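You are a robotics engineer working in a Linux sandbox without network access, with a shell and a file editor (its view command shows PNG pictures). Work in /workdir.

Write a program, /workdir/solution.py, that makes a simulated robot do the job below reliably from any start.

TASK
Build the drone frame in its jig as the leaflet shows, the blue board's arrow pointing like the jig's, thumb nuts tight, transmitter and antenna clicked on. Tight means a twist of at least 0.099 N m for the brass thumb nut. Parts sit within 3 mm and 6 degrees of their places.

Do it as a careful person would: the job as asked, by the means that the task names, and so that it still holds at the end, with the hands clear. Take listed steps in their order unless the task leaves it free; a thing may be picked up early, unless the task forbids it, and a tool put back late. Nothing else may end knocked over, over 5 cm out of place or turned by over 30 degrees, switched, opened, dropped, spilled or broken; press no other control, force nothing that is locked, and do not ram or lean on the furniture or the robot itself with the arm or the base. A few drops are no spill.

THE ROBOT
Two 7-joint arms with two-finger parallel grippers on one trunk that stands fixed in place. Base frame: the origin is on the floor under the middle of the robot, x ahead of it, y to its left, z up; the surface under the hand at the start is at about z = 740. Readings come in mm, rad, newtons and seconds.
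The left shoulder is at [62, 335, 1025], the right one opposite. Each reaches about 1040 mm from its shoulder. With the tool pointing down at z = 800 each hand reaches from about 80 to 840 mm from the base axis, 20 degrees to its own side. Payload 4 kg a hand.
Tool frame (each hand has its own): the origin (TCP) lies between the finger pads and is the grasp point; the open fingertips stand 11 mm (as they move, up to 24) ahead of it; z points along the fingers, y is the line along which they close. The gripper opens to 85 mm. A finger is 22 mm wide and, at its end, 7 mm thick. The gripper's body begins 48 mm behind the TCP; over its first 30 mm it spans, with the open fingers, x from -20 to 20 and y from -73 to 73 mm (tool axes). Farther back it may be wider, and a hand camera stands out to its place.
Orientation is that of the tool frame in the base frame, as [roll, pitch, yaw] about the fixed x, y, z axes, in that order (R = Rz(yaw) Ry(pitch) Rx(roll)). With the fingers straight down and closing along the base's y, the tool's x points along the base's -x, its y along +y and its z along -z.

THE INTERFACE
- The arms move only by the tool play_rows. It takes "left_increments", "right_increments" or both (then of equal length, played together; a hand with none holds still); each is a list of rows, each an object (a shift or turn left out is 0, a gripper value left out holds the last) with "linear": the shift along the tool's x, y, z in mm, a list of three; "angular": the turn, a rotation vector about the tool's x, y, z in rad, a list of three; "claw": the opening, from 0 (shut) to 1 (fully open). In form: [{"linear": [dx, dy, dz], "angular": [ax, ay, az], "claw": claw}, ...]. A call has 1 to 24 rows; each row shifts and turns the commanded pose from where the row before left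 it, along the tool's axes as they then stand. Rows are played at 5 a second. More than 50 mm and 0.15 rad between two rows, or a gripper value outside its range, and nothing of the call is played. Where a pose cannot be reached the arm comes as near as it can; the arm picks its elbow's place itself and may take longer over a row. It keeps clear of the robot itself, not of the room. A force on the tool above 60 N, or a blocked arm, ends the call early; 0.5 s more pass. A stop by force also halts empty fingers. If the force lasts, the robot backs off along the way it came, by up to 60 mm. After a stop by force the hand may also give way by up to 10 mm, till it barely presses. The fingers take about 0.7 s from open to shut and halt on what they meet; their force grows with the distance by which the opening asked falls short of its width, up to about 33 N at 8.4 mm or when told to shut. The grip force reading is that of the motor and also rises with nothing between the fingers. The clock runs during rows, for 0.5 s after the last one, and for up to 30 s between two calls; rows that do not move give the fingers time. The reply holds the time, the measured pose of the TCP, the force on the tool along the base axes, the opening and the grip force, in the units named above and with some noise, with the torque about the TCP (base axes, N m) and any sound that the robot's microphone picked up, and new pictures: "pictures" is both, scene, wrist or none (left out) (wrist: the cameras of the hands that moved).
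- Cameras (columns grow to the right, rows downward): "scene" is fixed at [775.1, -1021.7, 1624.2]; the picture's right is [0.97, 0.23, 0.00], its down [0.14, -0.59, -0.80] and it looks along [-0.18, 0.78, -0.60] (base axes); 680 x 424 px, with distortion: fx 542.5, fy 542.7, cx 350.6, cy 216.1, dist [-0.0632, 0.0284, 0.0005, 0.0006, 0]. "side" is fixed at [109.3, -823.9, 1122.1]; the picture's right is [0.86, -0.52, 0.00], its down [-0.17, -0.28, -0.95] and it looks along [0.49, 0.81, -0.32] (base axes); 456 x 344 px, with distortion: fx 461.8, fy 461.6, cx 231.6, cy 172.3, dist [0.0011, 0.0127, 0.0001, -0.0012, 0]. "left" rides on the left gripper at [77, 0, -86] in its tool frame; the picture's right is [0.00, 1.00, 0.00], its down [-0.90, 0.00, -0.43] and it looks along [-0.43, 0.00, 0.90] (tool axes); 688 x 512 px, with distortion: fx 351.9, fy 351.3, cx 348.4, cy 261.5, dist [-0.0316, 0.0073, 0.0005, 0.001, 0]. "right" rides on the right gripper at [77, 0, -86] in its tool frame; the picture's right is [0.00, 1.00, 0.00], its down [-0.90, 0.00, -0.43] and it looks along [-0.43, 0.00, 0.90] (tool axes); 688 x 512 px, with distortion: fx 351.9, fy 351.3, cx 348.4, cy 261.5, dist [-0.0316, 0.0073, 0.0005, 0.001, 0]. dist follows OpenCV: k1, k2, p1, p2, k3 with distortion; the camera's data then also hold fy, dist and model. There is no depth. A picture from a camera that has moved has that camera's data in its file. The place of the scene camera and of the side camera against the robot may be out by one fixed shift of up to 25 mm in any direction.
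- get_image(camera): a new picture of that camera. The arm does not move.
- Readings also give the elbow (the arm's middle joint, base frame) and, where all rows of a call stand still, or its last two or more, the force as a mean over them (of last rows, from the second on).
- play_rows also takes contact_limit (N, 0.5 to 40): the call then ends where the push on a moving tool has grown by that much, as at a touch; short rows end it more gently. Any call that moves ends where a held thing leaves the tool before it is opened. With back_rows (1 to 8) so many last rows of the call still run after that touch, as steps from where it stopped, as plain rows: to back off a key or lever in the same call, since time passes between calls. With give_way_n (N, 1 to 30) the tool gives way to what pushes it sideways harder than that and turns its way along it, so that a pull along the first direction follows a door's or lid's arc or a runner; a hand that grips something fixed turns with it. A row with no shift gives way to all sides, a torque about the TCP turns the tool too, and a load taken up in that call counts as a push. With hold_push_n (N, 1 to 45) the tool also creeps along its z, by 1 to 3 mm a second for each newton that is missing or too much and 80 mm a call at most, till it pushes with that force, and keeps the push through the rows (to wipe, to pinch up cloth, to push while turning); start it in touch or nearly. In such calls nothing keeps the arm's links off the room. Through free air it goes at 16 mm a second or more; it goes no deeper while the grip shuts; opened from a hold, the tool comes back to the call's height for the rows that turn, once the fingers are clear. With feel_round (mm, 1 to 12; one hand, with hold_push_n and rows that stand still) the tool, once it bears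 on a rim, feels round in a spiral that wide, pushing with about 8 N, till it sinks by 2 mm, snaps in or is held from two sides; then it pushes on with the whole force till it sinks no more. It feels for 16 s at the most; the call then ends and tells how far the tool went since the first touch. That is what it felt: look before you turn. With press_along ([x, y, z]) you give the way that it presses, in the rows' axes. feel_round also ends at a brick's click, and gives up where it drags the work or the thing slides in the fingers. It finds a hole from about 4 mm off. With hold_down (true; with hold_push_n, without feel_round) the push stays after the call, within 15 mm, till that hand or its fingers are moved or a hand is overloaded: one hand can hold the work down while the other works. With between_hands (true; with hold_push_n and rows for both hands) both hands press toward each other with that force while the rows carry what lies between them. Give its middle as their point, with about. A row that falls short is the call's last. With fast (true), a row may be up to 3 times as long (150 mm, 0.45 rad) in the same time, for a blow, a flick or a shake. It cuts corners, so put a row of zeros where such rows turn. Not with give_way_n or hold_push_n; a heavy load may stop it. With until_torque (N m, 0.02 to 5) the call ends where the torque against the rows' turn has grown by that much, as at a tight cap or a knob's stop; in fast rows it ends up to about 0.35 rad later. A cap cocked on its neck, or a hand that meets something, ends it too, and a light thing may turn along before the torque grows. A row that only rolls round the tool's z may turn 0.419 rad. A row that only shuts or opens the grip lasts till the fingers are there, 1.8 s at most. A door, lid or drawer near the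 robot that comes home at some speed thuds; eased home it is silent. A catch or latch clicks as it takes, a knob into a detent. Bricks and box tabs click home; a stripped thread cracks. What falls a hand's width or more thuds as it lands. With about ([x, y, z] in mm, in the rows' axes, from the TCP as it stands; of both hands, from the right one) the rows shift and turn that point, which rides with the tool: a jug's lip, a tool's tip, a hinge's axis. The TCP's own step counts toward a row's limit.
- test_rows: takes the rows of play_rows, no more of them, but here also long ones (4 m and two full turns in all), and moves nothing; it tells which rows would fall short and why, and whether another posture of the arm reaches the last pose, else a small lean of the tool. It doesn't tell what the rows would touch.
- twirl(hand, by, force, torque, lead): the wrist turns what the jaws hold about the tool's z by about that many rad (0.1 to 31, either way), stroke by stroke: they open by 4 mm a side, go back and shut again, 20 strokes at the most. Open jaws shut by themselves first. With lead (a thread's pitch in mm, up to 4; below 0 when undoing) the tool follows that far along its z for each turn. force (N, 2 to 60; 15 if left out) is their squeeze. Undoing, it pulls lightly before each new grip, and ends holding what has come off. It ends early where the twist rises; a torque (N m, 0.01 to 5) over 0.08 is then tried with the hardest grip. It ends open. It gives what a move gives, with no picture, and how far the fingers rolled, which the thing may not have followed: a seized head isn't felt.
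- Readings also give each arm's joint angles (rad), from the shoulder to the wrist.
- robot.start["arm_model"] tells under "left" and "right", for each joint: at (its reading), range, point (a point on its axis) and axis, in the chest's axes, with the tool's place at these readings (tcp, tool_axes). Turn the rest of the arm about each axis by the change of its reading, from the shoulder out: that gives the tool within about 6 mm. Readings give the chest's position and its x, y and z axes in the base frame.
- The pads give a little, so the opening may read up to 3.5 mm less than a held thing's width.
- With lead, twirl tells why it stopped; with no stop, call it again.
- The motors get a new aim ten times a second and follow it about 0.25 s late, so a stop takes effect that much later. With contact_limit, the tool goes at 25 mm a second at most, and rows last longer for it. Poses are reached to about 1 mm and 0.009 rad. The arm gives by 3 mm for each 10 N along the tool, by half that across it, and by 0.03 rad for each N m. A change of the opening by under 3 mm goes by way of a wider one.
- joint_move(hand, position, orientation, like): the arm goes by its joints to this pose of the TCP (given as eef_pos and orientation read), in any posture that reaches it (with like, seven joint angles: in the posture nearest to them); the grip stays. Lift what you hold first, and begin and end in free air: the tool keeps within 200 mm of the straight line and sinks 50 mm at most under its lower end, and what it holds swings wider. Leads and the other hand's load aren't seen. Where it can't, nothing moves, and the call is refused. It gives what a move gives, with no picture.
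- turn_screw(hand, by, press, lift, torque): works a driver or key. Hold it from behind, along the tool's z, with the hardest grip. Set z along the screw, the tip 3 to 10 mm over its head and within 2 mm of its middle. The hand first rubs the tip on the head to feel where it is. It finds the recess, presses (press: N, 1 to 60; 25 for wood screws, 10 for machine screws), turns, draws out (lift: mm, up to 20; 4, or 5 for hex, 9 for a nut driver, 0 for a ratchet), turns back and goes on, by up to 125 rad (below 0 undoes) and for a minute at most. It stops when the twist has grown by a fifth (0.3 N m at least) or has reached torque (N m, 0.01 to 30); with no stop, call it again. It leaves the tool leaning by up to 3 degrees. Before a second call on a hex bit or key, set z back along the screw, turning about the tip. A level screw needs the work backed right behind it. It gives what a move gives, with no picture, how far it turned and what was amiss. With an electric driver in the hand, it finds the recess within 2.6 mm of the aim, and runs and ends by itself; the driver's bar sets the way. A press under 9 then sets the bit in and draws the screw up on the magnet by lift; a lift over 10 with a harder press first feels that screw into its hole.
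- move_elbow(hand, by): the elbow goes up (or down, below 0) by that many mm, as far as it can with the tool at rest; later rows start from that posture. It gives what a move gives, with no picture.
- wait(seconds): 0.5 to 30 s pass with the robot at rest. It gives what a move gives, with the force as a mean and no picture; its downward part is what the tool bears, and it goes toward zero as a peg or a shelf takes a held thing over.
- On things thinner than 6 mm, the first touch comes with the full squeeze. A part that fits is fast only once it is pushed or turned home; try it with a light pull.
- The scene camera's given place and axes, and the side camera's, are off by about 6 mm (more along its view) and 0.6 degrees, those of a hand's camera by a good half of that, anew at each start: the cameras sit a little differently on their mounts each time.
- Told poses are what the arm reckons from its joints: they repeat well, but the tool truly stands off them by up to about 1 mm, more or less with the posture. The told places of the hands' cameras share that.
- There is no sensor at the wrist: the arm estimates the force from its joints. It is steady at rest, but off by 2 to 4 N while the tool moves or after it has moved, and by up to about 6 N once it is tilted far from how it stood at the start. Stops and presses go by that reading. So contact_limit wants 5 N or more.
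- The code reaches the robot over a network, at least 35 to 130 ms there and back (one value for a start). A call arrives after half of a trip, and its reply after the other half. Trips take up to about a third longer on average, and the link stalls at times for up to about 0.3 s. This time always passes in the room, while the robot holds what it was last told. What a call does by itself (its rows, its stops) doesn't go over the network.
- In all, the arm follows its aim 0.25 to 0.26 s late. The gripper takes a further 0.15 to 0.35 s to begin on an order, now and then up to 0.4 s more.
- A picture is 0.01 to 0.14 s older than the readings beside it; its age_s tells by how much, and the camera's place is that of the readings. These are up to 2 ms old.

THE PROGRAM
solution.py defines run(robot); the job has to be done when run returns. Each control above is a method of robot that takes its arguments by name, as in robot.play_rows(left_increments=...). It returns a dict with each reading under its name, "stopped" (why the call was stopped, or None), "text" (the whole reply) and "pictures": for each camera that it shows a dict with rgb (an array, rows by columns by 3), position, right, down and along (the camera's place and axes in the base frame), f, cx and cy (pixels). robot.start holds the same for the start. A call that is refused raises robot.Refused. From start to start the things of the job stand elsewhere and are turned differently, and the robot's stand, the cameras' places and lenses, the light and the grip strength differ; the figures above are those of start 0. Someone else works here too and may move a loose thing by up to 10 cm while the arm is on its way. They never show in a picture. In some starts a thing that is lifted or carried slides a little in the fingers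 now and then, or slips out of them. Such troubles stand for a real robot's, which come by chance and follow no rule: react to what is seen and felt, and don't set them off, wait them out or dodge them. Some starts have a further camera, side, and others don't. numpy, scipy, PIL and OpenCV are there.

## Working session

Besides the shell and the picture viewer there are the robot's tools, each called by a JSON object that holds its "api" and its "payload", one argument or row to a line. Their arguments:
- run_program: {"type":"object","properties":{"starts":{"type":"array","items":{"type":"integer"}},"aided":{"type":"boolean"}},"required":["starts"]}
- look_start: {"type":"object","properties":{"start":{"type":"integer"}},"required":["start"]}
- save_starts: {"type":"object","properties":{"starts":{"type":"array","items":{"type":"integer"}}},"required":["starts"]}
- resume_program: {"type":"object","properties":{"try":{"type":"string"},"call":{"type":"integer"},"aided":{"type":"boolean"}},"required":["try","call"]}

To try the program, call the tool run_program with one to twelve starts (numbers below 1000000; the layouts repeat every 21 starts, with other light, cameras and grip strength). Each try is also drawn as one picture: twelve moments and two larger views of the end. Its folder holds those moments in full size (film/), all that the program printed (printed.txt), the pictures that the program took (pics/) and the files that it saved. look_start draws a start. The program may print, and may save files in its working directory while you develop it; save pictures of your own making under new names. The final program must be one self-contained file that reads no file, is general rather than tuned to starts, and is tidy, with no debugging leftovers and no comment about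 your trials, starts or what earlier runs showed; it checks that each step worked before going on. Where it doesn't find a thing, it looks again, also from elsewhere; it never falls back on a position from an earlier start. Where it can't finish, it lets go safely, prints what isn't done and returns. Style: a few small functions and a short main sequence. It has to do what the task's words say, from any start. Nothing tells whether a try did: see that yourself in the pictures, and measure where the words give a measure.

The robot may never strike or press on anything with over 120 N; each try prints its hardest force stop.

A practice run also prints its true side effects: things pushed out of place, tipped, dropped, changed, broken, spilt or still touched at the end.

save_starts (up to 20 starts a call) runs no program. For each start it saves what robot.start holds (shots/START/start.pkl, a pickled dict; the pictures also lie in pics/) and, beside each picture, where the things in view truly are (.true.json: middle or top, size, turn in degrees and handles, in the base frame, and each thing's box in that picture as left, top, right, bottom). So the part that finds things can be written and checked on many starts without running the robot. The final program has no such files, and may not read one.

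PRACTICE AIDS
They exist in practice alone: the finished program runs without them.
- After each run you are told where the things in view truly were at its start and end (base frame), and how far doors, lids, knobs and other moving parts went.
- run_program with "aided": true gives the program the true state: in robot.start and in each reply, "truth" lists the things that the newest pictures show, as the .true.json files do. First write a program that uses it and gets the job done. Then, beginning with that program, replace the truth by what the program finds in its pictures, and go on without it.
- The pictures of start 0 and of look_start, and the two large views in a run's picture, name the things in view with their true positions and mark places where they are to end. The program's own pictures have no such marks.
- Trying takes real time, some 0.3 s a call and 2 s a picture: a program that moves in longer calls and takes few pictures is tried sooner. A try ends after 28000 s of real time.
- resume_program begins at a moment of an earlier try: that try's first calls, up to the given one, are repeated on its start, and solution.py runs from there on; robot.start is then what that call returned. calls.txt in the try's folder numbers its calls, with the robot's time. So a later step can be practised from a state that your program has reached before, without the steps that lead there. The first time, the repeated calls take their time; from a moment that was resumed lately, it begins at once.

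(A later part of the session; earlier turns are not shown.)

```bash
cd /workdir && cat src/h_handling.py src/i_parting.py src/j_main.py p_sep.py dev.py build.py
```

```text
# ---------------------------------------------------------------- handling

# How far above its seat a part first meets what guides it.
ENTRY = {"bottom plate": 6.5, "orange arm": 46.6, "silver arm": 46.6, "middle plate": 41.6, "transmitter": 6.1,
         "red board": 19.2, "blue board": 12.7, "spacer": 39.6, "camera": 30, "top plate": 9.6, "nut": 7.6, "antenna": 5.5}
THREAD, LEAD, TIGHT = 3.8, 0.7, 0.099
ATTEMPTS = 26


def at_rest(bench, part):
    """The part's pose if it stands level, or lies flat on the table or the jig's base."""
    centre, lean = pose(part.shape.middle), np.round(tilt(part.pose) / np.pi * 2) * np.pi / 2
    spin = unit(np.cross(Z, part.pose[:3, 2])) * (lean - tilt(part.pose))
    place = nudged(part.pose @ centre, np.r_[0, 0, 0, spin]) @ inverse(centre)
    floor = TABLE + 9 * (clearance(np.array([(*part.middle[:2], TABLE + 4)]), [bench.jig])[0] < 0)
    return raised(place, floor - lowest(part.shape, place)) if lean else place


def locate(bench, part, views):
    """Refines a loose part's pose in close pictures, trusting the last one most; in doubt, it rests level."""
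    for view in views[:-1]:
        view.error.expect(0.05 + 0.4 * min(norm(difference(view.tool, views[-1].tool)[3:]), 1), 0.0003, pose())
    height, toppled, results = 1.5 * len(views), tilt(part.pose) > np.pi / 4, []
    guesses = [(part.pose, height, 2 / part.shape.radius, 0), (at_rest(bench, part), *((0.5, 0.02) if toppled else (height, 1e-3)), 0.03)]
    if part.kind == "nut":
        guesses += [(place @ part.shape.flip, height, lean, bonus - 0.02) for place, height, lean, bonus in guesses]
    for place, height, lean, bonus in guesses:
        part.expect((3, 3, height), (lean, lean, 0.08), place)
        results.append((refit(part, views, bench.things) + bonus, part.pose))
    part.pose = max(results, key=lambda result: result[0])[1]
    if part.kind != "spacer":
        part.pose = oriented(part, views, part.near(bench.things)).pose
    score = likeness(part, views[-1:], bench.things)
    trace("located", part, score, [result[0] for result in results])
    if score < 0.25:
        raise Failed(f"the {part.kind} is not where it was")


def pick(bench, part, seats):
    """Looks at the part from above and from close by, and takes it. Tells the plan that it went by."""
    plan, views = best_plan(bench, part, seats), []
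    for _ in range(6):
        hand, near = bench.use(plan.hand), part.pose @ plan.grip.pose @ pose(-35 * Z)
        views = [view for view in views if view.hand is hand]
        hand.open(plan.grip.width + 11 if views else 85, wait=False)
        hand.travel(near if views else vantage(hand, part, near))
        if len(views) > 1 and norm(difference(near, views[-1].tool) * (1, 1, 1, 30, 30, 30)) < 25:
            bench.tried.append(part.pose @ plan.grip.pose)
            grasp(hand, part, plan.grip)
            return plan
        views.append(hand.look())
        locate(bench, part, views)
        plan = best_plan(bench, part, seats, plan, views)
    raise Failed(f"no grip on the {part.kind} is found")


def grasp(hand, part, grip):
    """Thin parts are taken as deep as what they lie on allows; a mere edge is pinched gently, as it would spring out."""
    hand.move(raised(part.pose @ grip.pose, 7), within=0.6)
    advance = fingertip(grip.width) - fingertip(hand.gap)
    deeper = 2.0 * (grip.low < 1)
    short = hand.lower(7 + deeper) - deeper
    if short > 2.5 - min(grip.low, 0):
        raise Failed(f"the fingers do not get round the {part.kind}")
    touched = hand.reply["stopped"]
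    if touched:
        hand.move(raised(hand.aim, advance))
    hand.open(grip.width - 3 if touched and grip.low < 0 else 0)
    if abs(hand.gap - grip.width + 1) > 3:
        raise Failed(f"the fingers missed the {part.kind}")
    slip = (inverse(part.pose @ grip.pose) @ hand.tool)[:3, 3] * (1, 0, 1)
    hand.held, hand.hold, hand.source = part, inverse(grip.pose @ pose(slip)), part.pose
    trace("grasped", slip)


def measure_held(hand, view):
    """Refines where the part sits in the fingers; if that is far from where it was, it has slid."""
    part, results = hand.held, []
    for shift, pitch, bonus in (((0.5, 0.3, 0.6), 0.005, 0.04), ((2, 0.3, 4), 0.1, 0)):
        part.expect(shift, (0.01, pitch, 0.015), view.tool @ hand.hold, view.tool[:3, :3])
        results.append((refit(part, [view]) + bonus, part.pose))
    score, part.pose = max(results, key=lambda result: result[0])
    trace("held", difference(inverse(view.tool) @ part.pose, hand.hold), [result[0] for result in results])
    hand.hold = inverse(view.tool) @ part.pose
    return score


def lay_down(bench, hand, place):
    part = hand.held
    hand.travel(raised(place, 18) @ inverse(hand.hold))
    measure_held(hand, hand.look())
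    hand.move(raised(place, 8) @ inverse(hand.hold))
    hand.lower(12)
    let_go(hand)
    part.pose, bench.tried = place, []


def let_go(hand):
    hand.open(hand.gap + 9)
    hand.move(raised(hand.aim, 45))


def line_up(bench, hand, seat):
    """Brings the held part just over its guides, going by pictures that show both."""
    part = hand.held
    hand.travel(raised(bench.frame @ seat, ENTRY[part.kind] + 10) @ inverse(hand.hold))
    for count in range(4):
        view = hand.look()
        bench.measure(view)
        if measure_held(hand, view) < 0.2:
            raise Failed(f"the {part.kind} sits awry in the fingers")
        goal = raised(bench.frame @ seat, ENTRY[part.kind] + 2.5)
        off = norm(difference(goal, part.pose)[:3])
        trace("off", difference(goal, part.pose))
        hand.move(goal @ inverse(hand.hold), within=0.25 if count else None)
        if count and off < 2.5:
            return


def guides_of(bench, part):
    """The seat on whose guides the part already is, if any."""
    return bench.seat_of(part, ENTRY[part.kind] - 2, 0.3)


def true_up(bench, hand, seat):
    """Sets the held part straight over its seat, at about the height it has."""
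    goal = bench.frame @ seat
    hand.move(raised(goal, hand.held.pose[2, 3] - goal[2, 3] + 0.5) @ inverse(hand.hold))


def push_home(bench, hand, seat):
    """Lowers the held part along its guides, and rubs it round where it sticks. A nut goes down to its thread."""
    part, goal = hand.held, raised(bench.frame @ seat, THREAD * (hand.held.kind == "nut"))
    hand.heard = ""
    for push in (9, 14, 20, None):
        hand.lower(max(part.pose[2, 3] - goal[2, 3], 0) + 2, 8)
        trace("short", part.kind, part.pose[2, 3] - goal[2, 3], difference(goal, part.pose))
        if "snap" in hand.heard if part.kind in CLICKING else part.pose[2, 3] - goal[2, 3] < 1.2:
            return True
        if push:
            hand.feel_in(push, 3)
            true_up(bench, hand, seat)
    return False


def tighten(hand, seat):
    """Starts the held nut, and runs it down its thread until the twist is well over what counts as tight."""
    hand.held = None
    hand.call("twirl", by=2, lead=LEAD)
    hand.move(upright(apply(seat, Z * (THREAD + 3 + fingertip(16))), attitude(hand.aim)[3]), within=0.4)
    for _ in range(6):
        hand.call("twirl", by=31, lead=LEAD, torque=1.5 * TIGHT)
        why = hand.reply["text"].partition("stopped:")[2]
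        trace("twirled", why)
        if hand.gap < 18:
            break
        if "rose to the torque" in why or any(float(twist) > 1.1 * TIGHT for twist in re.findall(r"about (\S+) N m", why)):
            return
    raise Failed("a nut does not get tight")


def seated(bench, hand, part, seat):
    """Tells whether a new picture shows the part in its seat, and the right way round."""
    view = hand.look()
    bench.measure(view)
    part.expect((0.7, 0.7, 1), 0.015, bench.frame @ seat)
    score = refit(part, [view], bench.things)
    part.pose = oriented(part, [view], part.near(bench.things)).pose
    trace("seated", part.kind, difference(part.pose, bench.frame @ seat), score)
    return score > 0.35 and bench.seat_of(part) is not None


def insert(bench, hand, seat):
    part = hand.held
    for again in (False, True):
        if again or guides_of(bench, part) is None:
            line_up(bench, hand, seat)
        else:
            true_up(bench, hand, seat)
        if push_home(bench, hand, seat):
            break
    else:
        raise Failed(f"the {part.kind} does not go on")
    if part.kind == "nut":
        tighten(hand, bench.frame @ seat)
    let_go(hand)
    if not (part.kind in FASTENED or seated(bench, hand, part, seat)):
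        raise Failed(f"the {part.kind} does not sit right")
    trace("fastened", part.kind in FASTENED and seated(bench, hand, part, seat))
    bench.file(part, bench.built, seat)


# ---------------------------------------------------------------- parting plates that stick together

PRESS, PULL, STROKE = 42, 30, 35


def examine(bench, plate, top):
    """Looks at the two plates from both sides. Tells whether the top plate's pad touches the middle plate."""
    spot = (plate.middle + top.middle) / 2
    hand = bench.use(min(bench.hands, key=lambda hand: norm(hand.shoulder - spot)))
    hand.open(85, wait=False)
    views = [hand.look_at(spot + (30, y, 0), 230) for y in (-50, 50)]
    for part in (plate, top):
        part.expect((7, 7, 1), (0.01, 0.01, 0.1))
        refit(part, views)
        locate(bench, part, views)
    trace("EXP", "pair", inverse(plate.pose) @ top.pose)
    return clearance(top.skin[top.shape.skin[:, 2] > 3], [plate]).min() < 2.2


def line_of_pull(plate, top, stalls):
    """A pin and a spot on the top plate, in the middle plate's frame, by which the two slide apart without twisting.

    A top plate that lies right across the other goes off lengthwise, any other sideways; after a stall, the other way.
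    """
    place, grid = inverse(plate.pose) @ top.pose, np.array(list(product(range(-44, 45, 2), range(-20, 21, 2), (3,))))
    spots = apply(place, grid)
    beyond = plan_distance(plate.shape.solids[:1], *spots.T[:2])
    centre = spots[beyond <= max(beyond.min(), 0)].mean(0)
    axis = (stalls + (min(spots[:, 1].max(), -spots[:, 1].min()) < 32)) % 2
    way = np.eye(3)[axis] * np.sign(place[axis, 3])

    def cost(ends):
        line = ends[1] - ends[0]
        return angle(unit(line), way) ** 2 + (np.cross(unit(line), centre - ends[0])[2] / 12) ** 2 + max(58 - norm(line), 0)

    bare = (beyond > 5) | (plan_distance(top.shape.solids[1:], *grid.T[:2]) < -3)
    return np.array(min(product(np.c_[CORNERS * PIN, [2] * 4], spots[bare]), key=cost))


def pulling_stance(bench, pin, spot):
    """The hand that hooks the pin with one of its open fingers and its pose; the hand that presses on the spot and its pose."""
    way = unit((spot - pin) * (1, 1, 0))
    puller, holder = sorted(bench.hands, key=lambda hand: hand.shoulder @ way)
    yaw = np.arctan2(way[1], way[0])
    hook = upright(pin - 36 * way + (7 + fingertip(85)) * Z, yaw - np.sign(way[1]) * np.pi / 2)
    return puller, hook, holder, pose(spot, Z * yaw) @ pad_pose(0, 1, 0.25)


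def pulling_place(bench, hand, top, line):
    """A pose for the held plate on bare table, with the line of pull running from hand to hand and room to slide along it."""
    plate, grip, way = hand.held, inverse(hand.hold), unit((line[1] - line[0]) * (1, 1, 0))
    others = [thing for thing in bench.things if thing not in (plate, top)]
    load = np.vstack([apply(inverse(plate.pose), top.skin[::5])] + [plate.shape.skin[::5] - by * way for by in (0, 35, 70)])
    yaws = np.add.outer(CROSSWISE, (-0.25, 0, 0.25)).ravel() - np.arctan2(way[1], way[0])
    choices = []
    for x, y, yaw in product(range(280, 600, 20), range(-260, 261, 20), yaws):
        place = pose((x, y, TABLE + 1), Z * yaw) @ pose(-line[1] * (1, 1, 0))
        puller, hook, holder, press = pulling_stance(bench, *apply(place, line))
        tools = [(place @ grip, hand.gap + 9), (press, 0), (hook, 82), (pose(place[:3, :3] @ way * -70) @ hook, 82)]
        choices.append((hand.strain(place @ grip) + puller.strain(hook) + holder.strain(press), place, tools))
    for room, (cost, place, tools) in product((25, 12, 2), sorted(choices, key=lambda choice: choice[0])):
        if cost < 90 and vacant(bench, apply(place, load), tools, others, room):
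            trace("EXP", "place", place, room, cost)
            return place
    raise Failed("there is no room to pull the plates apart")


def pull_apart(bench, plate, top, line):
    """One hand holds the top plate down while the other draws the middle plate off it. Tells how far it slid."""
    puller, hook, holder, press = pulling_stance(bench, *apply(plate.pose, line))
    way, spans = unit((press - hook)[:3, 3] * (1, 1, 0)), []

    def tug(force, rows):
        apart = (holder.tool - press - puller.tool + hook)[:3, 3]
        spans.append(apart @ way)
        shift = 0.4 * (apart + way * ((puller.force - slack) @ way - force - spans[-1]))
        puller.play([pose(shift) @ puller.aim] * rows, contact_limit=40)
        holder.note(puller.reply)
        trace("tug", spans[-1], puller.force - slack, holder.force, apart - way * spans[-1], difference(holder.tool, press)[:3] @ way)

    bench.use(puller).open(85, wait=False)
    puller.travel(raised(hook, 30))
    puller.move(raised(hook, 16), within=0.7)
    if puller.lower(16) > 4:
        raise Failed("the finger does not get behind the pin")
    slack = puller.force
    try:
        holder.open(0, wait=False)
        holder.travel(pose(50 * way + 60 * Z) @ press)
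        holder.move(raised(press, 6), within=0.7)
        holder.lower(10)
        holder.play([holder.aim] * 12, hold_push_n=PRESS, press_along=(-holder.aim[2, :3]).tolist(), hold_down=True)
        while max(spans, default=0) < STROKE and (len(spans) < 30 or spans[-1] - spans[-20] > 0.6):
            tug(PULL, 12)
        for _ in range(8):
            tug(0, 2)
    finally:
        for hand, start, part, away in ((holder, press, top, 30), (puller, hook, plate, 2)):
            part.pose = pose((hand.tool - start)[:3, 3] * (1, 1, 0)) @ part.pose
            hand.play(hand.line(pose(away * way + 60 * Z) @ hand.aim, 10), contact_limit=40)
            hand.aim = hand.tool
    return max(spans) - max(spans[:10])


def part_plates(bench, plate, top):
    """The top plate's pad may stick to the middle plate. Then both are carried to a free place and slid apart, stroke by stroke."""
    stalls = 0
    while examine(bench, plate, top):
        if stalls > 3:
            raise Lost("the top plate sticks to the middle plate and does not come off")
        hand = pick(bench, plate, []).hand
        before = inverse(plate.pose) @ top.pose
        lay_down(bench, hand, pulling_place(bench, hand, top, line_of_pull(plate, top, stalls)))
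        top.pose = plate.pose @ before
        if examine(bench, plate, top):
            stalls += pull_apart(bench, plate, top, line_of_pull(plate, top, stalls)) < 3


# ---------------------------------------------------------------- the job

def free_hands(bench):
    """Gets the hands empty and clear."""
    for hand in bench.hands:
        if hand.held:
            hand.lower(min(hand.held.skin[:, 2].min() - TABLE - 90, 0), 15)
            lay_down(bench, hand, free_place(bench, hand))
        hand.retreat()


def advance(bench):
    """Builds in the leaflet's next part, or does what must come first: frees it, moves one away, sets it upright or nearer."""
    kind, seat = bench.todo[0]
    trace("step", bench, kind)
    if all(part.kind != kind for part in bench.loose):
        return bench.find(kind, [bench.frame @ seat])
    wanted = min((part for part in bench.loose if part.kind == kind), key=lambda part: norm(part.middle - bench.jig.middle))
    for top in wanted.near(bench.loose, 0):
        if (kind, top.kind) == ("middle plate", "top plate"):
            with bench.handling(wanted, top):
                part_plates(bench, wanted, top)
    part = in_the_way(bench) or lying_on(bench, wanted) or wanted
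    guided = guides_of(bench, part)
    with bench.handling(part):
        plan = pick(bench, part, [] if part is not wanted else ways_round(kind, seat) if guided is None else [guided])
        if plan.seat is None:
            return lay_down(bench, plan.hand, free_place(bench, plan.hand))
        return insert(bench, plan.hand, plan.seat)


def build(bench):
    """Works through the leaflet. After a trouble it frees the hands, finds the part again and goes on."""
    attempts, last = Counter(), "it makes no headway"
    while bench.todo:
        attempts[len(bench.todo)] += 1
        if attempts[len(bench.todo)] > ATTEMPTS:
            raise Lost(last)
        try:
            if not bench.fixed:
                bench.get_ready()
            elif bench.astray:
                free_hands(bench)
                bench.find_again(bench.astray[0])
            else:
                advance(bench)
        except Failed as trouble:
            trace("TROUBLE", trouble)
            last = str(trouble)


def run(robot):
    bench = Bench(robot)
    try:
        build(bench)
        print("The frame is built.")
    except Lost as trouble:
        print(f"Not finished: {trouble}. Still to fit:", ", ".join(kind for kind, _ in bench.todo))
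    for _ in range(3):
        with suppress(Failed):
            free_hands(bench)
            bench.use(None)
            break


def fresh_bench(robot):
    import glob
    for f in glob.glob("/workdir/runs/018_start*/state00.pkl"):
        L = {k: p for k, p, _ in _pk.load(open(f, "rb"))["loose"]}
        T = {t["name"]: t for t in robot.start["truth"]}
        if norm(L["top plate"][:2, 3] - T["top plate"]["centre"][:2]) < 4:
            b = resume_bench(robot, f.split("/")[-2], 0)
            for h in b.hands:
                h.claw = 1.0
            return b
    b = Bench(robot); b.get_ready(); trace("step", b, "none")
    return b

def run(robot):
    bench = fresh_bench(robot)
    jobs = ["part", "top plate", "top plate", "middle plate"]
    for _ in range(14):
        try:
            if bench.astray:
                free_hands(bench); bench.find_again(bench.astray[0]); continue
            mid, top = (next(p for p in bench.loose if p.kind == k) for k in ("middle plate", "top plate"))
            with bench.handling(mid, top):
                if jobs[0] == "part":
                    part_plates(bench, mid, top)
                    if lying_on(bench, top): jobs.insert(1, "middle plate")
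                else:
                    hand = pick(bench, top if jobs[0] == "top plate" else mid, []).hand
                    lay_down(bench, hand, free_place(bench, hand))
            trace("EXP", "done", jobs.pop(0))
            if not jobs: break
        except Failed as e:
            trace("TROUBLE", e)
        except Lost as e:
            trace("TROUBLE", "LOST", e); break
    free_hands(bench)
    import resource; trace("EXP", "rss", resource.getrusage(0).ru_maxrss // 1000, "cpu", _time.process_time())


import pickle as _pk, time as _time, sys as _sys
_LOG = []
_N = [0, 0.0]
def _fmt(a):
    if isinstance(a, Thing):
        return f"<{a.kind} {_fmt(a.pose)}>"
    if isinstance(a, np.ndarray) and a.shape == (4, 4):
        if a[2, 2] < -0.2:
            t = attitude(a); return f"[{t[0]:.2f} {t[1]:.2f} {t[2]:.2f} y{np.degrees(t[3]):.1f} l{np.degrees(t[4]):.1f},{np.degrees(t[5]):.1f}]"
        l = swing(Z, a[:3, 2]); b = turn(-l) @ a
        return f"[{a[0,3]:.2f} {a[1,3]:.2f} {a[2,3]:.2f} y{np.degrees(np.arctan2(b[1,0],b[0,0])):.1f} t{np.degrees(l[0]):.1f},{np.degrees(l[1]):.1f}]"
    if isinstance(a, np.ndarray) and a.shape == (6,):
        return "(" + " ".join(f"{v:.2f}" for v in np.r_[a[:3], np.degrees(a[3:])]) + ")"
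    if isinstance(a, np.ndarray):
        return str(np.round(a, 2).tolist())
    if isinstance(a, (float, np.floating)):
        return f"{a:.2f}"
    if isinstance(a, (list, tuple)):
        return "[" + ", ".join(_fmt(v) for v in a) + "]"
    return str(a)
def trace(what, *args):
    if what == "play":
        h, n, o = args; r = h.reply; _N[1] = r["time"]
        extra = {k: v for k, v in r.items() if not k.startswith(("left_", "right_", "chest", "left joints allow", "right joints allow")) and k not in ("text", "time", "pictures", "truth", "stopped")}
        o = {k: v for k, v in o.items() if k != "press_along"}
        line = f"   . {h.side[0]} {n} {o or ''} {_fmt(h.tool)} e{_fmt(difference(h.tool, h.aim))} g{h.gap} F{h.force.tolist()} q{np.round(h.joints,1).tolist()} {r['stopped'] or ''} {extra or ''}"
    elif what == "picture":
        h, p = args; _N[0] += 1
        with open(f"v{_N[0]:03d}.pkl", "wb") as f:
            q = dict(p); q["rgb"] = cv2.imencode(".png", p["rgb"])[1]
            _pk.dump(dict(picture=q, side=h.side, gap=h.gap, tool=h.tool, mount=h.mount, mounting=h.mounting.pose, grey=getattr(h, 'grey', None)), f)
        line = f"   # picture {_N[0]}"
    elif what == "step":
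        b, kind = args; n = len(b.built)
        pack = lambda ts: [(t.kind, t.pose, t.seat) for t in ts]
        _pk.dump(dict(time=_N[1], pic=_N[0], home=b.home, **dict(zip(['origin'], _N[2:])), fixed=pack(b.fixed), built=pack(b.built), loose=pack(b.loose),
                      hands=[{k: getattr(h, k) for k in ("aim", "claw", "fence", "edge", "mount", "grey", "shoulder", "sense", "rest")} | dict(mounting=h.mounting.pose) for h in b.hands]), open(f"s{_N[1]:06.1f}.pkl", "wb"))
        import os, shutil
        if not os.path.exists(f"state{n:02d}.pkl"):
            shutil.copy(f"s{_N[1]:06.1f}.pkl", f"state{n:02d}.pkl")
        line = f"STEP {n} {kind} cpu {_time.process_time():.0f}"
    else:
        line = what + " " + " ".join(_fmt(a) for a in args)
    with open("log.txt", "a") as f:
        f.write(f"{_N[1]:7.1f} {line}\n")


def resume_bench(robot, run, n):
    import glob
    d = _pk.load(open(f"/workdir/runs/{run}/state{n:02d}.pkl" if isinstance(n, int) else [f for f in sorted(glob.glob(f"/workdir/runs/{run}/s[0-9]*.pkl")) if float(f[-10:-4]) <= n][-1], "rb")); b = Bench.__new__(Bench); b.hands = []
    for side, s in zip(("left", "right"), d["hands"]):
        h = Hand.__new__(Hand); h.edge = 690 if side == "left" else 440; h.__dict__.update(s); h.robot, h.side, h.held, h.hold, h.heard, h.stuck, h.posture = robot, side, None, None, "", False, np.array([0, .4, 0, 1.4, 0, 1.4, 0])
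        h.mounting = Guess(s["mounting"], 1e-4, 1e-6); b.hands.append(h)
        if robot:
            h.note(robot.start if "left_eef_pos" in robot.start else robot.wait(seconds=0.5)); h.aim = h.tool
    def thing(k, p, seat):
        t = Thing(k, p); t.seat = seat; return t
    b.fixed, b.built, b.loose = ([thing(*a) for a in d[k]] for k in ("fixed", "built", "loose"))
    b.jig, b.home, b.views, b.astray, b.tried = b.fixed[0], d["home"], [], [], []
    _N[2:] = [d.get("origin", run)]
    for i in [*range(1, 10), *range(13, 22)]:
        v = _pk.load(open(f"/workdir/runs/{_N[2]}/v{i:03d}.pkl", "rb")); p = v["picture"]; p["rgb"] = cv2.imdecode(p["rgb"], 1)
        h = b.hands[v["side"] == "right"]; g = getattr(h, "gap", 85), getattr(h, "tool", h.aim); h.gap, h.tool = v["gap"], v.get("tool", camera_pose(p) @ inverse(h.mount)); b.views.append(View(h, p)); h.gap, h.tool = g
    return b
import sys,glob,re
# build.py [final] [extra files...]
args=sys.argv[1:]; final='final' in args
text=''.join(open(f).read() for f in sorted(glob.glob('/workdir/src/*.py')))
if final:
    text=''.join(l for l in text.splitlines(True) if not l.strip().startswith('trace('))
else:
    text+=open('/workdir/dev.py').read()
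    open('/workdir/sol.py','w').write(text)
    text+=''.join(open(f).read() for f in args)
open('/workdir/solution.py','w').write(text)
compile(text,'solution.py','exec'); print(len(text.splitlines()),'lines')
```

```bash
cd /workdir && cat src/c_vision.py src/d_finding.py
```

```text
# ---------------------------------------------------------------- measuring

class Guess:
    """A pose, with what was known of it before the newest pictures."""

    def __init__(self, place, shift, spin):
        self.expect(shift, spin, place)

    def expect(self, shift, spin, place=None, axes=np.eye(3)):
        """Takes the pose as known to within that shift along, and that spin about, the given axes."""
        self.pose = self.expected = self.pose if place is None else place
        self.doubt = np.kron(np.eye(2), axes) * np.r_[np.ones(3) * shift, np.ones(3) * spin]


class Thing(Guess):
    """A thing of some kind. Once it is built in, its seat is its pose in the jig."""

    def __init__(self, kind, place, shift=10.0, spin=0.2):
        super().__init__(place, shift, spin)
        self.kind, self.shape, self.seat = kind, SHAPES[kind], None

    @property
    def middle(self):
        return apply(self.pose, self.shape.middle)

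    @property
    def skin(self):
        return apply(self.pose, self.shape.skin)

    def near(self, things, room=40):
        middle, room = self.middle, room + self.shape.radius
        return [other for other in things if other is not self and norm(other.middle - middle) < other.shape.radius + room]


def camera_pose(picture):
    axes = np.transpose([picture[name] for name in ("right", "down", "along")])
    return pose(picture["position"], Rotation.from_matrix(axes).as_rotvec())


HUES = {"orange": (18, 11, 0.62), "brass": (45, 11, 0.42), "red": (356, 12, 0.55), "purple": (277, 22, 0.3),
        "blue": (220, 18, 0.48), "teal": (170, 20, 0.3), "wood": (29, 10, 0.25), "orange metal": (18, 11, 0.55)}
PAINTS = [*HUES, "black", "metal", "grey", "white", "hole", "edge", "faint"]


def paint_maps(rgb, lab):
    """Takes colours in which the table is (1, 1, 1)."""
    def over(values, limit, width):
        return np.clip((values - limit) / width + 0.5, 0, 1)

    hue, saturation, value = cv2.split(cv2.cvtColor(rgb, cv2.COLOR_RGB2HSV))
    maps = [over(-np.abs((hue - middle + 180) % 360 - 180), -half, 6) * over(saturation, least, 0.16)
            * over(value, 0.22, 0.1) for middle, half, least in HUES.values()]
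    plain, filled = over(-saturation, -0.3, 0.16), cv2.morphologyEx(value, cv2.MORPH_CLOSE, np.ones((13, 13)))
    slope = np.hypot(*(norm(cv2.Sobel(lab, cv2.CV_32F, *order)) for order in ((1, 0), (0, 1))))
    fine, coarse = (cv2.GaussianBlur(lab[..., 0], (0, 0), blur) for blur in (0.7, 2.5))
    contrast = np.sqrt(cv2.GaussianBlur((fine - coarse) ** 2, (0, 0), 2))
    maps += [over(-value, -0.58, 0.3) * over(-saturation * value, -0.14, 0.1), plain, plain * over(value, 0.55, 0.3),
             plain * over(value, 1.05, 0.5), over(1 - value / (filled + 0.01), 0.15, 0.3),
             cv2.GaussianBlur(over(slope, 20, 24), (0, 0), 1.2), over(contrast, 1.2, 1.6)]
    return np.uint8(100 * np.stack(maps, -1))


class View:
    """A hand camera's picture without its distortion."""

    def __init__(self, hand, picture):
        self.hand, self.fingers = hand, gripper(round(hand.gap), False)
        self.tool = camera_pose(picture) @ inverse(hand.mount)
        self.tool[:3, 3] = hand.tool[:3, 3]
        self.error = Guess(pose(), 0.05, 0.0003)
        self.focal, self.centre = np.array([picture["f"], picture["fy"]]), np.array([picture["cx"], picture["cy"]])
        lens = np.r_[np.c_[np.diag(self.focal), self.centre], [Z]]
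        self.size = np.array(picture["rgb"].shape[1::-1])
        grid = cv2.initUndistortRectifyMap(lens, np.array(picture["dist"], float), None, lens, self.size, cv2.CV_32FC1)
        self.rgb = cv2.remap(picture["rgb"], *grid, cv2.INTER_CUBIC)
        self.lab = cv2.GaussianBlur(cv2.cvtColor(self.rgb / np.float32(255), cv2.COLOR_RGB2Lab), (0, 0), 0.6)

    @cached_property
    def paints(self):
        """How much each pixel looks like each paint, from 0 to 100; the fingers' own pixels tell nothing."""
        maps = paint_maps(cv2.GaussianBlur(self.rgb / np.float32(self.hand.grey), (0, 0), 0.7), self.lab)
        coarse = np.stack(np.meshgrid(*(np.arange(1.5, side, 4) for side in self.size)), -1)
        back = inverse(self.tool)
        covered = hidden(self.fingers.solids, apply(back, self.spot(coarse.reshape(-1, 2), 0)),
                         apply(back, self.camera[:3, 3]))
        covered = cv2.dilate(np.uint8(covered).reshape(coarse.shape[:2]), np.ones((3, 3)))
        covered[[0, -1]] = covered[:, [0, -1]] = 1
        maps[cv2.resize(covered, self.size, interpolation=cv2.INTER_NEAREST) > 0] = 25
        return maps

    def paint_at(self, points, paint):
        pixels = (self.pixels(points) + 0.5).astype(int)
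        index = np.ravel_multi_index((pixels[..., 1], pixels[..., 0]), self.size[::-1], "clip")
        return self.paints.take(index * len(PAINTS) + PAINTS.index(paint)) / 100

    @property
    def camera(self):
        return self.tool @ self.hand.mount @ self.hand.mounting.pose @ self.error.pose

    def pixels(self, points):
        camera = self.camera
        local = camera[:3, :3].T @ (points.reshape(-1, 3).T - camera[:3, 3:])
        pixels = local[:2] / np.maximum(local[2], 1) * self.focal[:, None] + self.centre[:, None]
        return pixels.T.reshape(*points.shape[:-1], 2)

    def spot(self, pixels, height):
        """Where the rays through these pixels reach that height."""
        eye, pixels = self.camera[:3, 3], np.atleast_2d(pixels)
        rays = apply(self.camera, np.c_[(pixels - self.centre) / self.focal, np.ones(len(pixels))]) - eye
        return eye + rays * (height - eye[2]) / np.minimum(rays[:, 2:], -1e-3)

    def sees(self, points, things=()):
        eye = self.camera[:3, 3]
        seen, rays = (np.abs(self.pixels(points) - self.size / 2) < self.size / 2 - 8).all(1), unit(points - eye)
        for place, shape in [(self.tool, self.fingers)] + [(thing.pose, thing.shape) for thing in things]:
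            middle = apply(place, shape.middle) - eye
            near = seen & ((rays @ middle) ** 2 > middle @ middle - shape.radius ** 2)
            if near.any():
                back = inverse(place)
                seen[near] = ~hidden(shape.solids, apply(back, points[near]), apply(back, eye))
        return seen

    def edges(self, thing, others, reach):
        """The thing's visible edge points and, across each, the offset and clearness of the nearest edge seen."""
        rows = thing.shape.edges(apply(inverse(thing.pose), self.camera[:3, 3]))
        rows = rows[rows[:, 9] > 0]
        rows = rows[self.sees(apply(thing.pose, rows[:, :3] + 0.15 * rows[:, 6:9]), [thing, *others])]
        points = apply(thing.pose, rows[:, :3])
        pixels = self.pixels(points)
        along = unit(self.pixels(apply(thing.pose, rows[:, :3] + 0.1 * rows[:, 3:6])) - pixels)
        across = along[:, ::-1] * (1, -1)
        steps = np.arange(-reach - 1.5, reach + 1.6, 0.5)
        lines = pixels[:, None] + steps[:, None] * across[:, None]
        profile = sum(sample(self.lab, lines + k * along[:, None]) for k in (-1, 0, 1)) / 3
        slope = norm(profile[:, 2:] - profile[:, :-2])
        before, here, after, steps = slope[:, :-2], slope[:, 1:-1], slope[:, 2:], steps[2:-2]
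        merit = (here >= before) * (here > after) * np.sqrt(here) * np.exp(-1.4 * (steps / reach) ** 2)
        best = np.arange(len(rows)), merit.argmax(1)
        bend = np.minimum(before[best] - 2 * here[best] + after[best], -1e-6)
        offset = steps[best[1]] + np.clip((before[best] - after[best]) / bend, -1, 1) / 4
        return points, across, rows[:, 9], offset, (merit[best] > 0) * np.clip(here[best] / 4 - 0.2, 0, 1)

    def levers(self, points, across):
        """How the points move across their edges in the picture when they move in the room."""
        camera = self.camera
        local = apply(inverse(camera), points)
        flat = across * self.focal / local[:, 2:]
        return np.c_[flat, -(flat * local[:, :2]).sum(1) / local[:, 2]] @ camera[:3, :3].T


def sample(image, pixels):
    if not pixels.size:
        return np.zeros(pixels.shape[:2] + image.shape[2:])
    return cv2.remap(image, pixels.astype(np.float32, order="C"), None, cv2.INTER_CUBIC, borderMode=cv2.BORDER_REPLICATE)


def fit(body, views, others=(), reaches=(8, 5, 3, 2, 2)):
    """Moves a body of things as one, and the cameras as far as they are in doubt, until its edges lie on those seen."""
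    guesses = [body[0], *(view.error for view in views), *dict.fromkeys(view.hand.mounting for view in views)]
    slots = dict(zip(guesses, np.arange(6 * len(guesses)).reshape(-1, 6)))
    neighbours = {thing: thing.near(others) for thing in body}
    trust = block_diag(*(np.linalg.inv(guess.doubt @ guess.doubt.T) for guess in guesses))
    for reach in reaches:
        normal, pull = trust.copy(), trust @ np.concatenate([difference(g.expected, g.pose) for g in guesses])
        for view, thing in product(views, body):
            points, across, weight, offset, clearness = view.edges(thing, neighbours[thing], reach)
            levers, camera = view.levers(points, across), view.camera
            by_camera = -np.c_[levers @ camera[:3, :3], np.cross(points - camera[:3, 3], levers) @ camera[:3, :3]]
            rows = np.c_[levers, np.cross(points - body[0].pose[:3, 3], levers), by_camera, by_camera]
            weight = weight * clearness / (1 + (4 * offset / reach) ** 2)
            index = np.r_[slots[body[0]], slots[view.error], slots[view.hand.mounting]]
            normal[np.ix_(index, index)] += rows.T @ (rows * weight[:, None])
            pull[index] += rows.T @ (weight * offset)
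        step, back = np.linalg.solve(normal, pull), inverse(body[0].pose)
        for guess in guesses:
            guess.pose = nudged(guess.pose, step[slots[guess]])
        for thing in body[1:]:
            thing.pose = body[0].pose @ back @ thing.pose


def agreement(thing, views, others=()):
    """The share of the thing's visible edges that the pictures bear out."""
    found = [view.edges(thing, thing.near(others), 4)[2:] for view in views]
    weight, offset, clearness = np.hstack(found)
    return (weight * np.minimum(2 * clearness, 1) * np.exp(-offset ** 2 / 1.5)).sum() / (thing.shape.sharp * weight.sum() + 5)


# ---------------------------------------------------------------- finding

def table_colour(views):
    colours = np.vstack([view.rgb[:300:6, ::6].reshape(-1, 3) for view in views]).astype(float)
    plain = (np.ptp(colours, axis=1) < 0.3 * colours.max(1)) & (colours.max(1) > 0.6 * np.median(colours))
    return np.median(colours[plain], axis=0)


def table_edge(views, side):
    """How far to that side the table reaches."""
    for y in range(300, 700, 10):
        strip = np.array([(x, side * y, TABLE) for x in range(330, 1000, 10)])
        if (np.max([view.paint_at(strip, "grey") for view in views], 0) > 0.6).mean() < 0.1:
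            break
    return y


# For each kind: the paint that gives it away, and the least and greatest half width of a patch of it.
MARKS = {"jig": ("orange", 7, 17), "spacer": ("purple", 2.5, 9), "top plate": ("teal", 4, 24), "red board": ("red", 9, 30),
         "blue board": ("blue", 2.5, 24), "antenna": ("red", 4, 13), "nut": ("brass", 3, 12),
         "camera": ("orange", 3, 14), "orange arm": ("orange", 8, 20), "silver arm": ("orange", 1.2, 16),
         "middle plate": ("brass", 0.8, 4.5), "transmitter": ("brass", 0.8, 5), "bottom plate": ("black", 11, 45)}
STRAPS = ("black", 3, 9)


def seeds(kind, mark, view, known):
    """Spots where a thing of this kind may show the mark, but for those that belong to a known thing."""
    (paint, thinnest, thickest), eye = mark, view.camera[:3, 3]
    mask = cv2.morphologyEx(np.uint8(view.paints[..., PAINTS.index(paint)] > 35), cv2.MORPH_CLOSE, np.ones((7, 7)))
    depth = cv2.distanceTransform(mask, cv2.DIST_L2, 3)
    smooth = cv2.GaussianBlur(depth, (0, 0), 2)
    rows, columns = np.nonzero((smooth == cv2.dilate(smooth, np.ones((17, 17)))) & (depth > 0))
    spots = view.spot(np.c_[columns, rows], TABLE + 4 + SHAPES[kind].patches[paint][:, 2].mean())
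    widths = depth[rows, columns] * apply(inverse(view.camera), spots)[:, 2] / view.focal[0]
    on_table = (spots[:, 0] > 200) & (spots[:, 0] < 1080) & (np.abs(spots[:, 1]) < view.hand.edge + 10)
    spots = spots[(widths > thinnest) & (widths < thickest) & on_table]
    covers = [thing for thing in known if thing.kind not in ("jig", "top plate") and thing.seat is None]
    theirs = np.vstack([-1e4 * X] + [apply(thing.pose, thing.shape.patches.get(paint, np.zeros((0, 3)))) for thing in known])
    return [(paint, eye, spot) for spot in spots[view.sees(spots, covers)]
            if norm(np.cross(theirs - eye, unit(spot - eye))).min() > 4]


def resemblance(shape, places, views, paints=None):
    """For each pose, how well the pictures show the shape's paints and edges there."""
    shares = []
    for paint in paints or shape.patches:
        points = shape.patches[paint] @ places[:, :3, :3].transpose(0, 2, 1) + places[:, None, :3, 3]
        shares += [np.mean([view.paint_at(points, paint).mean(1) for view in views], 0)] * (1 + (paint == "edge"))
    return np.exp(np.log(np.add(shares, 0.05)).mean(0))


def shaken(shape, places, spread):
    count = len(places)
    size = spread * RANDOM.uniform(0.2, 1.3, (count, 1)) * np.where(RANDOM.random((count, 1)) < 0.5, 1, (1, 1, 0, 0, 0, 1))
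    step = RANDOM.normal(size=(count, 6)) * size
    out = places.copy()
    out[:, :3, :3] = Rotation.from_rotvec(step[:, 3:] / shape.radius).as_matrix() @ places[:, :3, :3]
    out[:, :3, 3] += step[:, :3] + (places[:, :3, :3] - out[:, :3, :3]) @ shape.middle
    return out


def lowest(shape, places):
    return places[..., 2, 3] + (places[..., 2, :3] @ shape.skin[::3].T).min(-1)


def search(shape, seed, floors, leans, views, trials):
    """For each lean, the pose that fits the pictures best of those with the seed's paint on its ray; the best first."""
    (paint, eye, spot), count, brood = seed, trials * len(leans), 20
    angles = np.c_[RANDOM.uniform(-np.pi, np.pi, count), np.repeat(leans, trials), RANDOM.uniform(-np.pi, np.pi, count)]
    toppled = min(leans) > 0.7
    if toppled and shape.radius > 60:
        angles[:, 0] = np.pi * (angles[:, 0] > 0) + RANDOM.normal(0, 0.25, count)
    places = np.tile(pose(), (count, 1, 1))
    places[:, :3, :3] = Rotation.from_euler("zxz", angles).as_matrix()
    heights = TABLE + RANDOM.choice(floors, count) - lowest(shape, places)
    marks = np.einsum("nij,nj->ni", places[:, :3, :3], RANDOM.choice(shape.patches[paint], count))
    places[:, :3, 3] = eye + np.outer(heights + marks[:, 2] - eye[2], spot - eye) / (spot - eye)[2] - marks
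    for size in np.geomspace(2 + shape.radius / 8, 0.7, 14):
        scores = resemblance(shape, places, views, (paint, "edge") * toppled) * (lowest(shape, places) > TABLE - 5)
        scores = (scores * (places[:, 2, 2] + 12) / 13).reshape(len(leans), -1)
        best = places.reshape(len(leans), -1, 4, 4)[np.arange(len(leans)), scores.argmax(1)]
        if scores.max() < 0.3 - size / 100:
            return []
        places = shaken(shape, np.repeat(best, brood, 0), size)
        places[::brood] = best
    return [best[k] for k in np.argsort(-scores.max(1)) if scores[k].max() > max(0.34, 0.9 * scores.max())]


def showing(thing, paint, views, others):
    """How much the pictures show the paint at each visible point where the thing has it."""
    points, covers = apply(thing.pose, thing.shape.patches[paint]), [thing, *thing.near(others)]
    return np.concatenate([view.paint_at(points[view.sees(points, covers)], paint) for view in views])


def likeness(thing, views, others=()):
    """From 0 to 1: how well the pictures show this thing at its pose, as far as nothing hides it."""
    shares = [np.r_[showing(thing, paint, views, others), 0, 1].mean() for paint in thing.shape.patches]
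    return agreement(thing, views, others) * np.exp(np.log(shares).mean())


def absent(thing, view, others):
    """Tells whether the thing's telling paint and its edges are missing where the picture should show them."""
    seen = showing(thing, MARKS[thing.kind][0], [view], others)
    return len(seen) > 14 and seen.mean() < 0.06 and agreement(thing, [view], others) < 0.15


def refit(thing, views, others=()):
    """Fits a thing from its expected pose, and from the likeliest of many within its doubt. Tells its likeness."""
    starts, results = [thing.expected], []
    for best in np.zeros((2, 6)):
        for size, count in ((1, 200), (0.5, 80), (0.25, 60)):
            steps = np.r_[[best], best + size * RANDOM.normal(size=(count, 6))]
            places = np.array([nudged(thing.expected, thing.doubt @ step) for step in steps])
            best = steps[np.argmax(resemblance(thing.shape, places, views) - norm(steps) / 100)]
        starts.append(nudged(thing.expected, thing.doubt @ best))
    for thing.pose in starts:
        fit([thing], views, others, (7, 5, 3, 2, 2))
        strain = norm(np.linalg.solve(thing.doubt, difference(thing.pose, thing.expected)))
        results.append((likeness(thing, views, others) - strain / 100, thing.pose))
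    score, thing.pose = max(results, key=lambda result: result[0])
    fit([thing], views, others, (3, 2))
    return score


def oriented(thing, views, others=()):
    """Of the poses that look nearly alike, the one that fits best; in doubt, the right way up."""
    flips = [turn(Z * np.pi * k / 2) for k in np.arange(4 / WAYS.get(thing.kind, 1))] + [thing.shape.flip]
    rivals = [Thing(thing.kind, thing.pose @ flip, 8, 3 / thing.shape.radius) for flip in flips]
    doubt = 0.05 if thing.kind in (*ARMS, "nut", "antenna") else 1
    return max(rivals, key=lambda rival: likeness(rival, views, others) - doubt * (tilt(rival.pose) > 2))


def candidates(kind, seed, views, known, thorough):
    """Things that may be at a seed, with their scores. A thorough search also tries them toppled in every way."""
    shape, spot = SHAPES[kind], seed[2]
    views = sorted((view for view in views if view.sees(spot[None])[0]),
                   key=lambda view: norm(view.camera[:3, 3] - spot) + 200 * (view.hand.shoulder[1] * spot[1] < 0))[:4]
    floors = [0, 0, 9, 11, BED, *{thing.seat[2, 3] + thing.shape.solids[0, 6] for thing in known
                                  if thing.seat is not None and norm(thing.middle - spot) < thing.shape.radius + 50}]
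    leans = [0, 0, 0, 0, 0.1, 0.25] + ([0.8, 1.57] if shape.radius < 38 else [0.2, 0.3])
    places = search(shape, seed, floors, leans, views[:3], 125)[:1]
    for leans in ([0, 0.1, 0.2, 0.3, 0.4, 0.5, 0.65], [0.8, 1.2, 1.57, 1.57, 1.57, 2, 2.4, 2.4, 3]) * thorough:
        places += search(shape, seed, floors, leans, views[:3], 400)[:2]
    for place in places:
        thing = oriented(Thing(kind, place), views[:3], known)
        fit([thing], views, known, (8, 6, 4, 3, 2, 2))
        yield scored(thing, views, known)


def scored(thing, views, known):
    """The thing the right way round, after its score: less if it is toppled or seen only once, none for the other kind of arm."""
    thing = oriented(thing, views[:3], known)
    score = likeness(thing, views, known)
    if thing.kind in ARMS:
        bell = showing(Thing("orange arm", thing.pose), "orange metal", views, known)
        score *= ((bell - 0.4).sum() > 0) == (thing.kind == "orange arm")
    trace("candidate", thing, score, len(views))
    return score * (max(thing.pose[2, 2], 0) + 6) / 7 * (1 if len(views) > 1 else 0.7), thing


def detect(kind, count, views, known, hints=()):
    """Up to so many things of this kind besides the known things. Hints are poses to try first, and to search round."""
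    found = []
    for thing in (Thing(kind, place, 2, 1.5 / SHAPES[kind].radius) for place in hints):
        if near := [view for view in views if view.sees(thing.middle[None])[0]][-4:]:
            refit(thing, near, known)
            found.append(scored(thing, near, known))
    paint, thinnest, _ = MARKS[kind]
    for mark in [MARKS[kind]] + ([(paint, thinnest / 3, thinnest)] + [STRAPS] * (kind in ARMS)) * bool(hints):
        queue, tried = [seed for view in views for seed in seeds(kind, mark, view, known)], []
        for seed in sorted(queue, key=lambda seed: sum(norm(seed[2] - hint[:3, 3]) for hint in hints[:1])):
            sure = distinct([thing for score, thing in found if score > 0.55 - 0.1 * bool(hints and tried)], known)
            if len(sure) < count and clearance(seed[2][None], sure)[0] > min(SHAPES[kind].radius / 5, 7) \
                    and all(norm(seed[2] - spot) > 3 + 2 * mark[1] for spot in tried):
                tried.append(seed[2])
                found += candidates(kind, seed, views, known, bool(hints) and len(tried) < 9)
    return distinct([thing for score, thing in sorted(found, key=lambda pair: -pair[0]) if score > 0.25], known)[:count]


def distinct(things, known):
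    """Those of the things that rest on something and don't stick in a known or an earlier one."""
    kept = []
    for thing in things:
        skin = thing.skin
        room, height = clearance(skin, [*known, *kept]), skin[:, 2].min() - TABLE
        if height > -8 and (height < 45 or room.min() < 5) and (room < -0.7).mean() < 0.4 \
                and all(norm(thing.middle - other.middle) > 0.6 * thing.shape.radius
                        for other in [*known, *kept] if abs(other.shape.radius - thing.shape.radius) < 1):
            kept.append(thing)
    return kept


def find_leaflet(jig, views):
    places = np.array([jig.pose @ pose((x, y, 0), Z * yaw) @ turn(X * np.pi / 3)
                       for x, y, yaw in product(range(-200, 201, 7), range(125, 260, 5), np.linspace(-0.14, 0.14, 9))])
    views = [view for view in views if view.sees(apply(jig.pose, [(0, 230, 60)]))[0]]
    return Thing("leaflet", places[resemblance(SHAPES["leaflet"], places, views).argmax()])


def clearance(points, things):
    """Each point's distance from the nearest of the things."""
    return np.min([np.full(len(points), 99.0)] + [distance(thing.shape.solids, apply(inverse(thing.pose), points))
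                   for thing in things if norm(points - thing.middle).min() < thing.shape.radius + 30], axis=0)
```

```bash
cd /workdir && cat lg tg ex at rs; cat ed.py; ls runs/034_start166 | head -30; grep -n "EXP" runs/034_start166/log.txt | cut -c1-200
```

```text
#!/usr/bin/env python
# lg RUN [t0 [t1]] ; env V=0 events only, 1 + notable plays, 2 all
import sys,os,re
a=float(sys.argv[2]) if len(sys.argv)>2 else 0; b=float(sys.argv[3]) if len(sys.argv)>3 else 1e9
V=int(os.environ.get('V',1)); W=int(os.environ.get('W',190)); G=os.environ.get('G')
import glob
for l in open(glob.glob(f'/workdir/runs/*{sys.argv[1]}')[-1]+'/log.txt' if '_' in sys.argv[1] else sorted(glob.glob(f'/workdir/runs/*_start{sys.argv[1]}'))[-1]+'/log.txt'):
    w=l.split()
    try: t=float(w[0])
    except: continue
    if not a<=t<=b or w[1] in('candidate','found'): continue
    if G and not re.search(G,l): continue
    if w[1]=='.' and not G:
        notable='{' in l or 'stopped' in l
        if V<1 or (V<2 and not notable): continue
    if V<2 and not G and w[1] in('measured','plan'): continue
    if not os.environ.get('Q'): l=re.sub(r" q\[[^]]*\]","",l)
    if V<2: l=re.sub(r" e\([^)]*\)","",l)
    l=re.sub(r"stopped in row (\d+) \((left|right) hand\): the force on the tool changed.*tool got",r"TOUCH\1",l)
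    l=l.replace("'contact_limit'","cl").replace("'hold_push_n'","hp").replace("'feel_round'","fr").replace('tool went since the first touch','went')
    print(re.sub(' +',' ',l.strip())[:W])
#!/bin/bash
# tg RUN t0 t1 [every]
G="tug" ./lg $1 $2 $3 | awk -v n=${4:-1} '{c++; if(n>1 && c%n!=1) next; print}' | sed -E 's/, /,/g; s/tug //' | cut -c1-120
#!/bin/bash
for d in runs/$1_start*; do echo == $d; grep -E "EXP|TROUBLE" $d/log.txt | sed -E 's/ q\[[^]]*\]//; s/, /,/g; s/\.0([],])/\1/g; s/EXP //; s/^ +//' | cut -c1-${W:-130}; done
#!/usr/bin/env python
# at RUN:TIME[:k] ... : the (k-th) last picture up to that time, cropped about the jig/part (H=half width px)
from off import *
import sys,os
ims=[]
for a in sys.argv[1:]:
    run,t,*k=a.split(':')
    if '_' not in run: run=sorted(glob.glob(f'/workdir/runs/*_start{run}'))[-1].split('/')[-1]
    n=0; part=None; fresh=False
    for l in open(f'/workdir/runs/{run}/log.txt'):
        w=l.split()
        try: tt=float(w[0])
        except: continue
        if tt>float(t)+.05: break
        if '# picture' in l: n=int(w[-1]); fresh=False
        if w[1] in('again','located','DROP') and '<' in l: part=parse(l); fresh=w[1]!='DROP'
    v=views(run,[n-int(k[0] if k else 0)])[0]; H=float(os.environ.get('H',0))
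    c=part.middle if part else None
    ims.append(overlay(v,[part] if fresh and not os.environ.get('NO') else [],centre=c,half=H*350/norm(v.camera[:3,3]-c) if H else None,size=int(os.environ.get('S',400))))
grid(ims,int(os.environ.get('N',3)))
#!/usr/bin/env python
# rs RUN STEP [LAST [file]]: build a resume program, print the call number
import sys,pickle,os
run,step=sys.argv[1],int(sys.argv[2]); last=int(sys.argv[3]) if len(sys.argv)>3 else 99
open('/tmp/p_args.py','w').write(f'\nRUN, STEP, LAST = {run!r}, {step}, {last}\n')
os.system('python build.py /tmp/p_args.py '+(sys.argv[4] if len(sys.argv)>4 else 'p_resume.py'))
t=pickle.load(open(f'runs/{run}/state{step:02d}.pkl','rb'))['time']
print([l.strip() for l in open(f'runs/{run}/calls.txt') if abs(float(l.split()[1])-t)<0.35],t)

def sub(f,a,b):
    f='/workdir/'+f; s=open(f).read(); assert s.count(a)==1,(f,s.count(a),a); open(f,'w').write(s.replace(a,b))
def redef(f,name,text):
    """replace the def/class `name` (top level or method, by the indentation of text) with text"""
    import ast
    f='/workdir/'+f; s=open(f).read(); L=s.split('\n')
    nodes=[n for n in ast.walk(ast.parse(s)) if isinstance(n,(ast.FunctionDef,ast.ClassDef)) and n.name==name]
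    assert len(nodes)==1,(name,len(nodes)); n=nodes[0]; a=min([n.lineno]+[d.lineno for d in n.decorator_list])-1
    if text.strip(): L[a:n.end_lineno]=text.strip('\n').split('\n')
    else: L[a-(2 if n.col_offset==0 else 1):n.end_lineno]=[]
    open(f,'w').write('\n'.join(L))
calls.txt
film
film.png
log.txt
pics
printed.txt
solution.py
v001.pkl
v002.pkl
v003.pkl
v004.pkl
v005.pkl
v006.pkl
v007.pkl
v008.pkl
v009.pkl
v010.pkl
v011.pkl
v012.pkl
v013.pkl
v014.pkl
v015.pkl
v016.pkl
v017.pkl
v018.pkl
v019.pkl
v020.pkl
v021.pkl
v022.pkl
v023.pkl
13:   19.2 EXP pair [-79.89 -7.17 -0.92 y-133.3 t-0.7,0.6]
30:   34.4 EXP place [328.84 50.63 741.00 y-112.1 t0.0,0.0] 25 1.25
47:   54.6 EXP pair [-80.26 -6.75 0.02 y-133.5 t0.9,1.3]
177:  239.7 EXP pair [-99.81 -10.39 -0.86 y-133.2 t-0.5,1.2]
197:  255.6 EXP place [322.93 9.79 741.00 y-110.2 t0.0,0.0] 25 1.07
214:  270.4 EXP pair [-99.97 -10.00 0.32 y-133.2 t1.2,1.5]
290:  376.4 EXP pair [-160.21 -31.11 -0.19 y-125.8 t-0.0,0.0]
291:  376.4 EXP done part
522:  611.7 EXP rss 381 cpu 55.44
```

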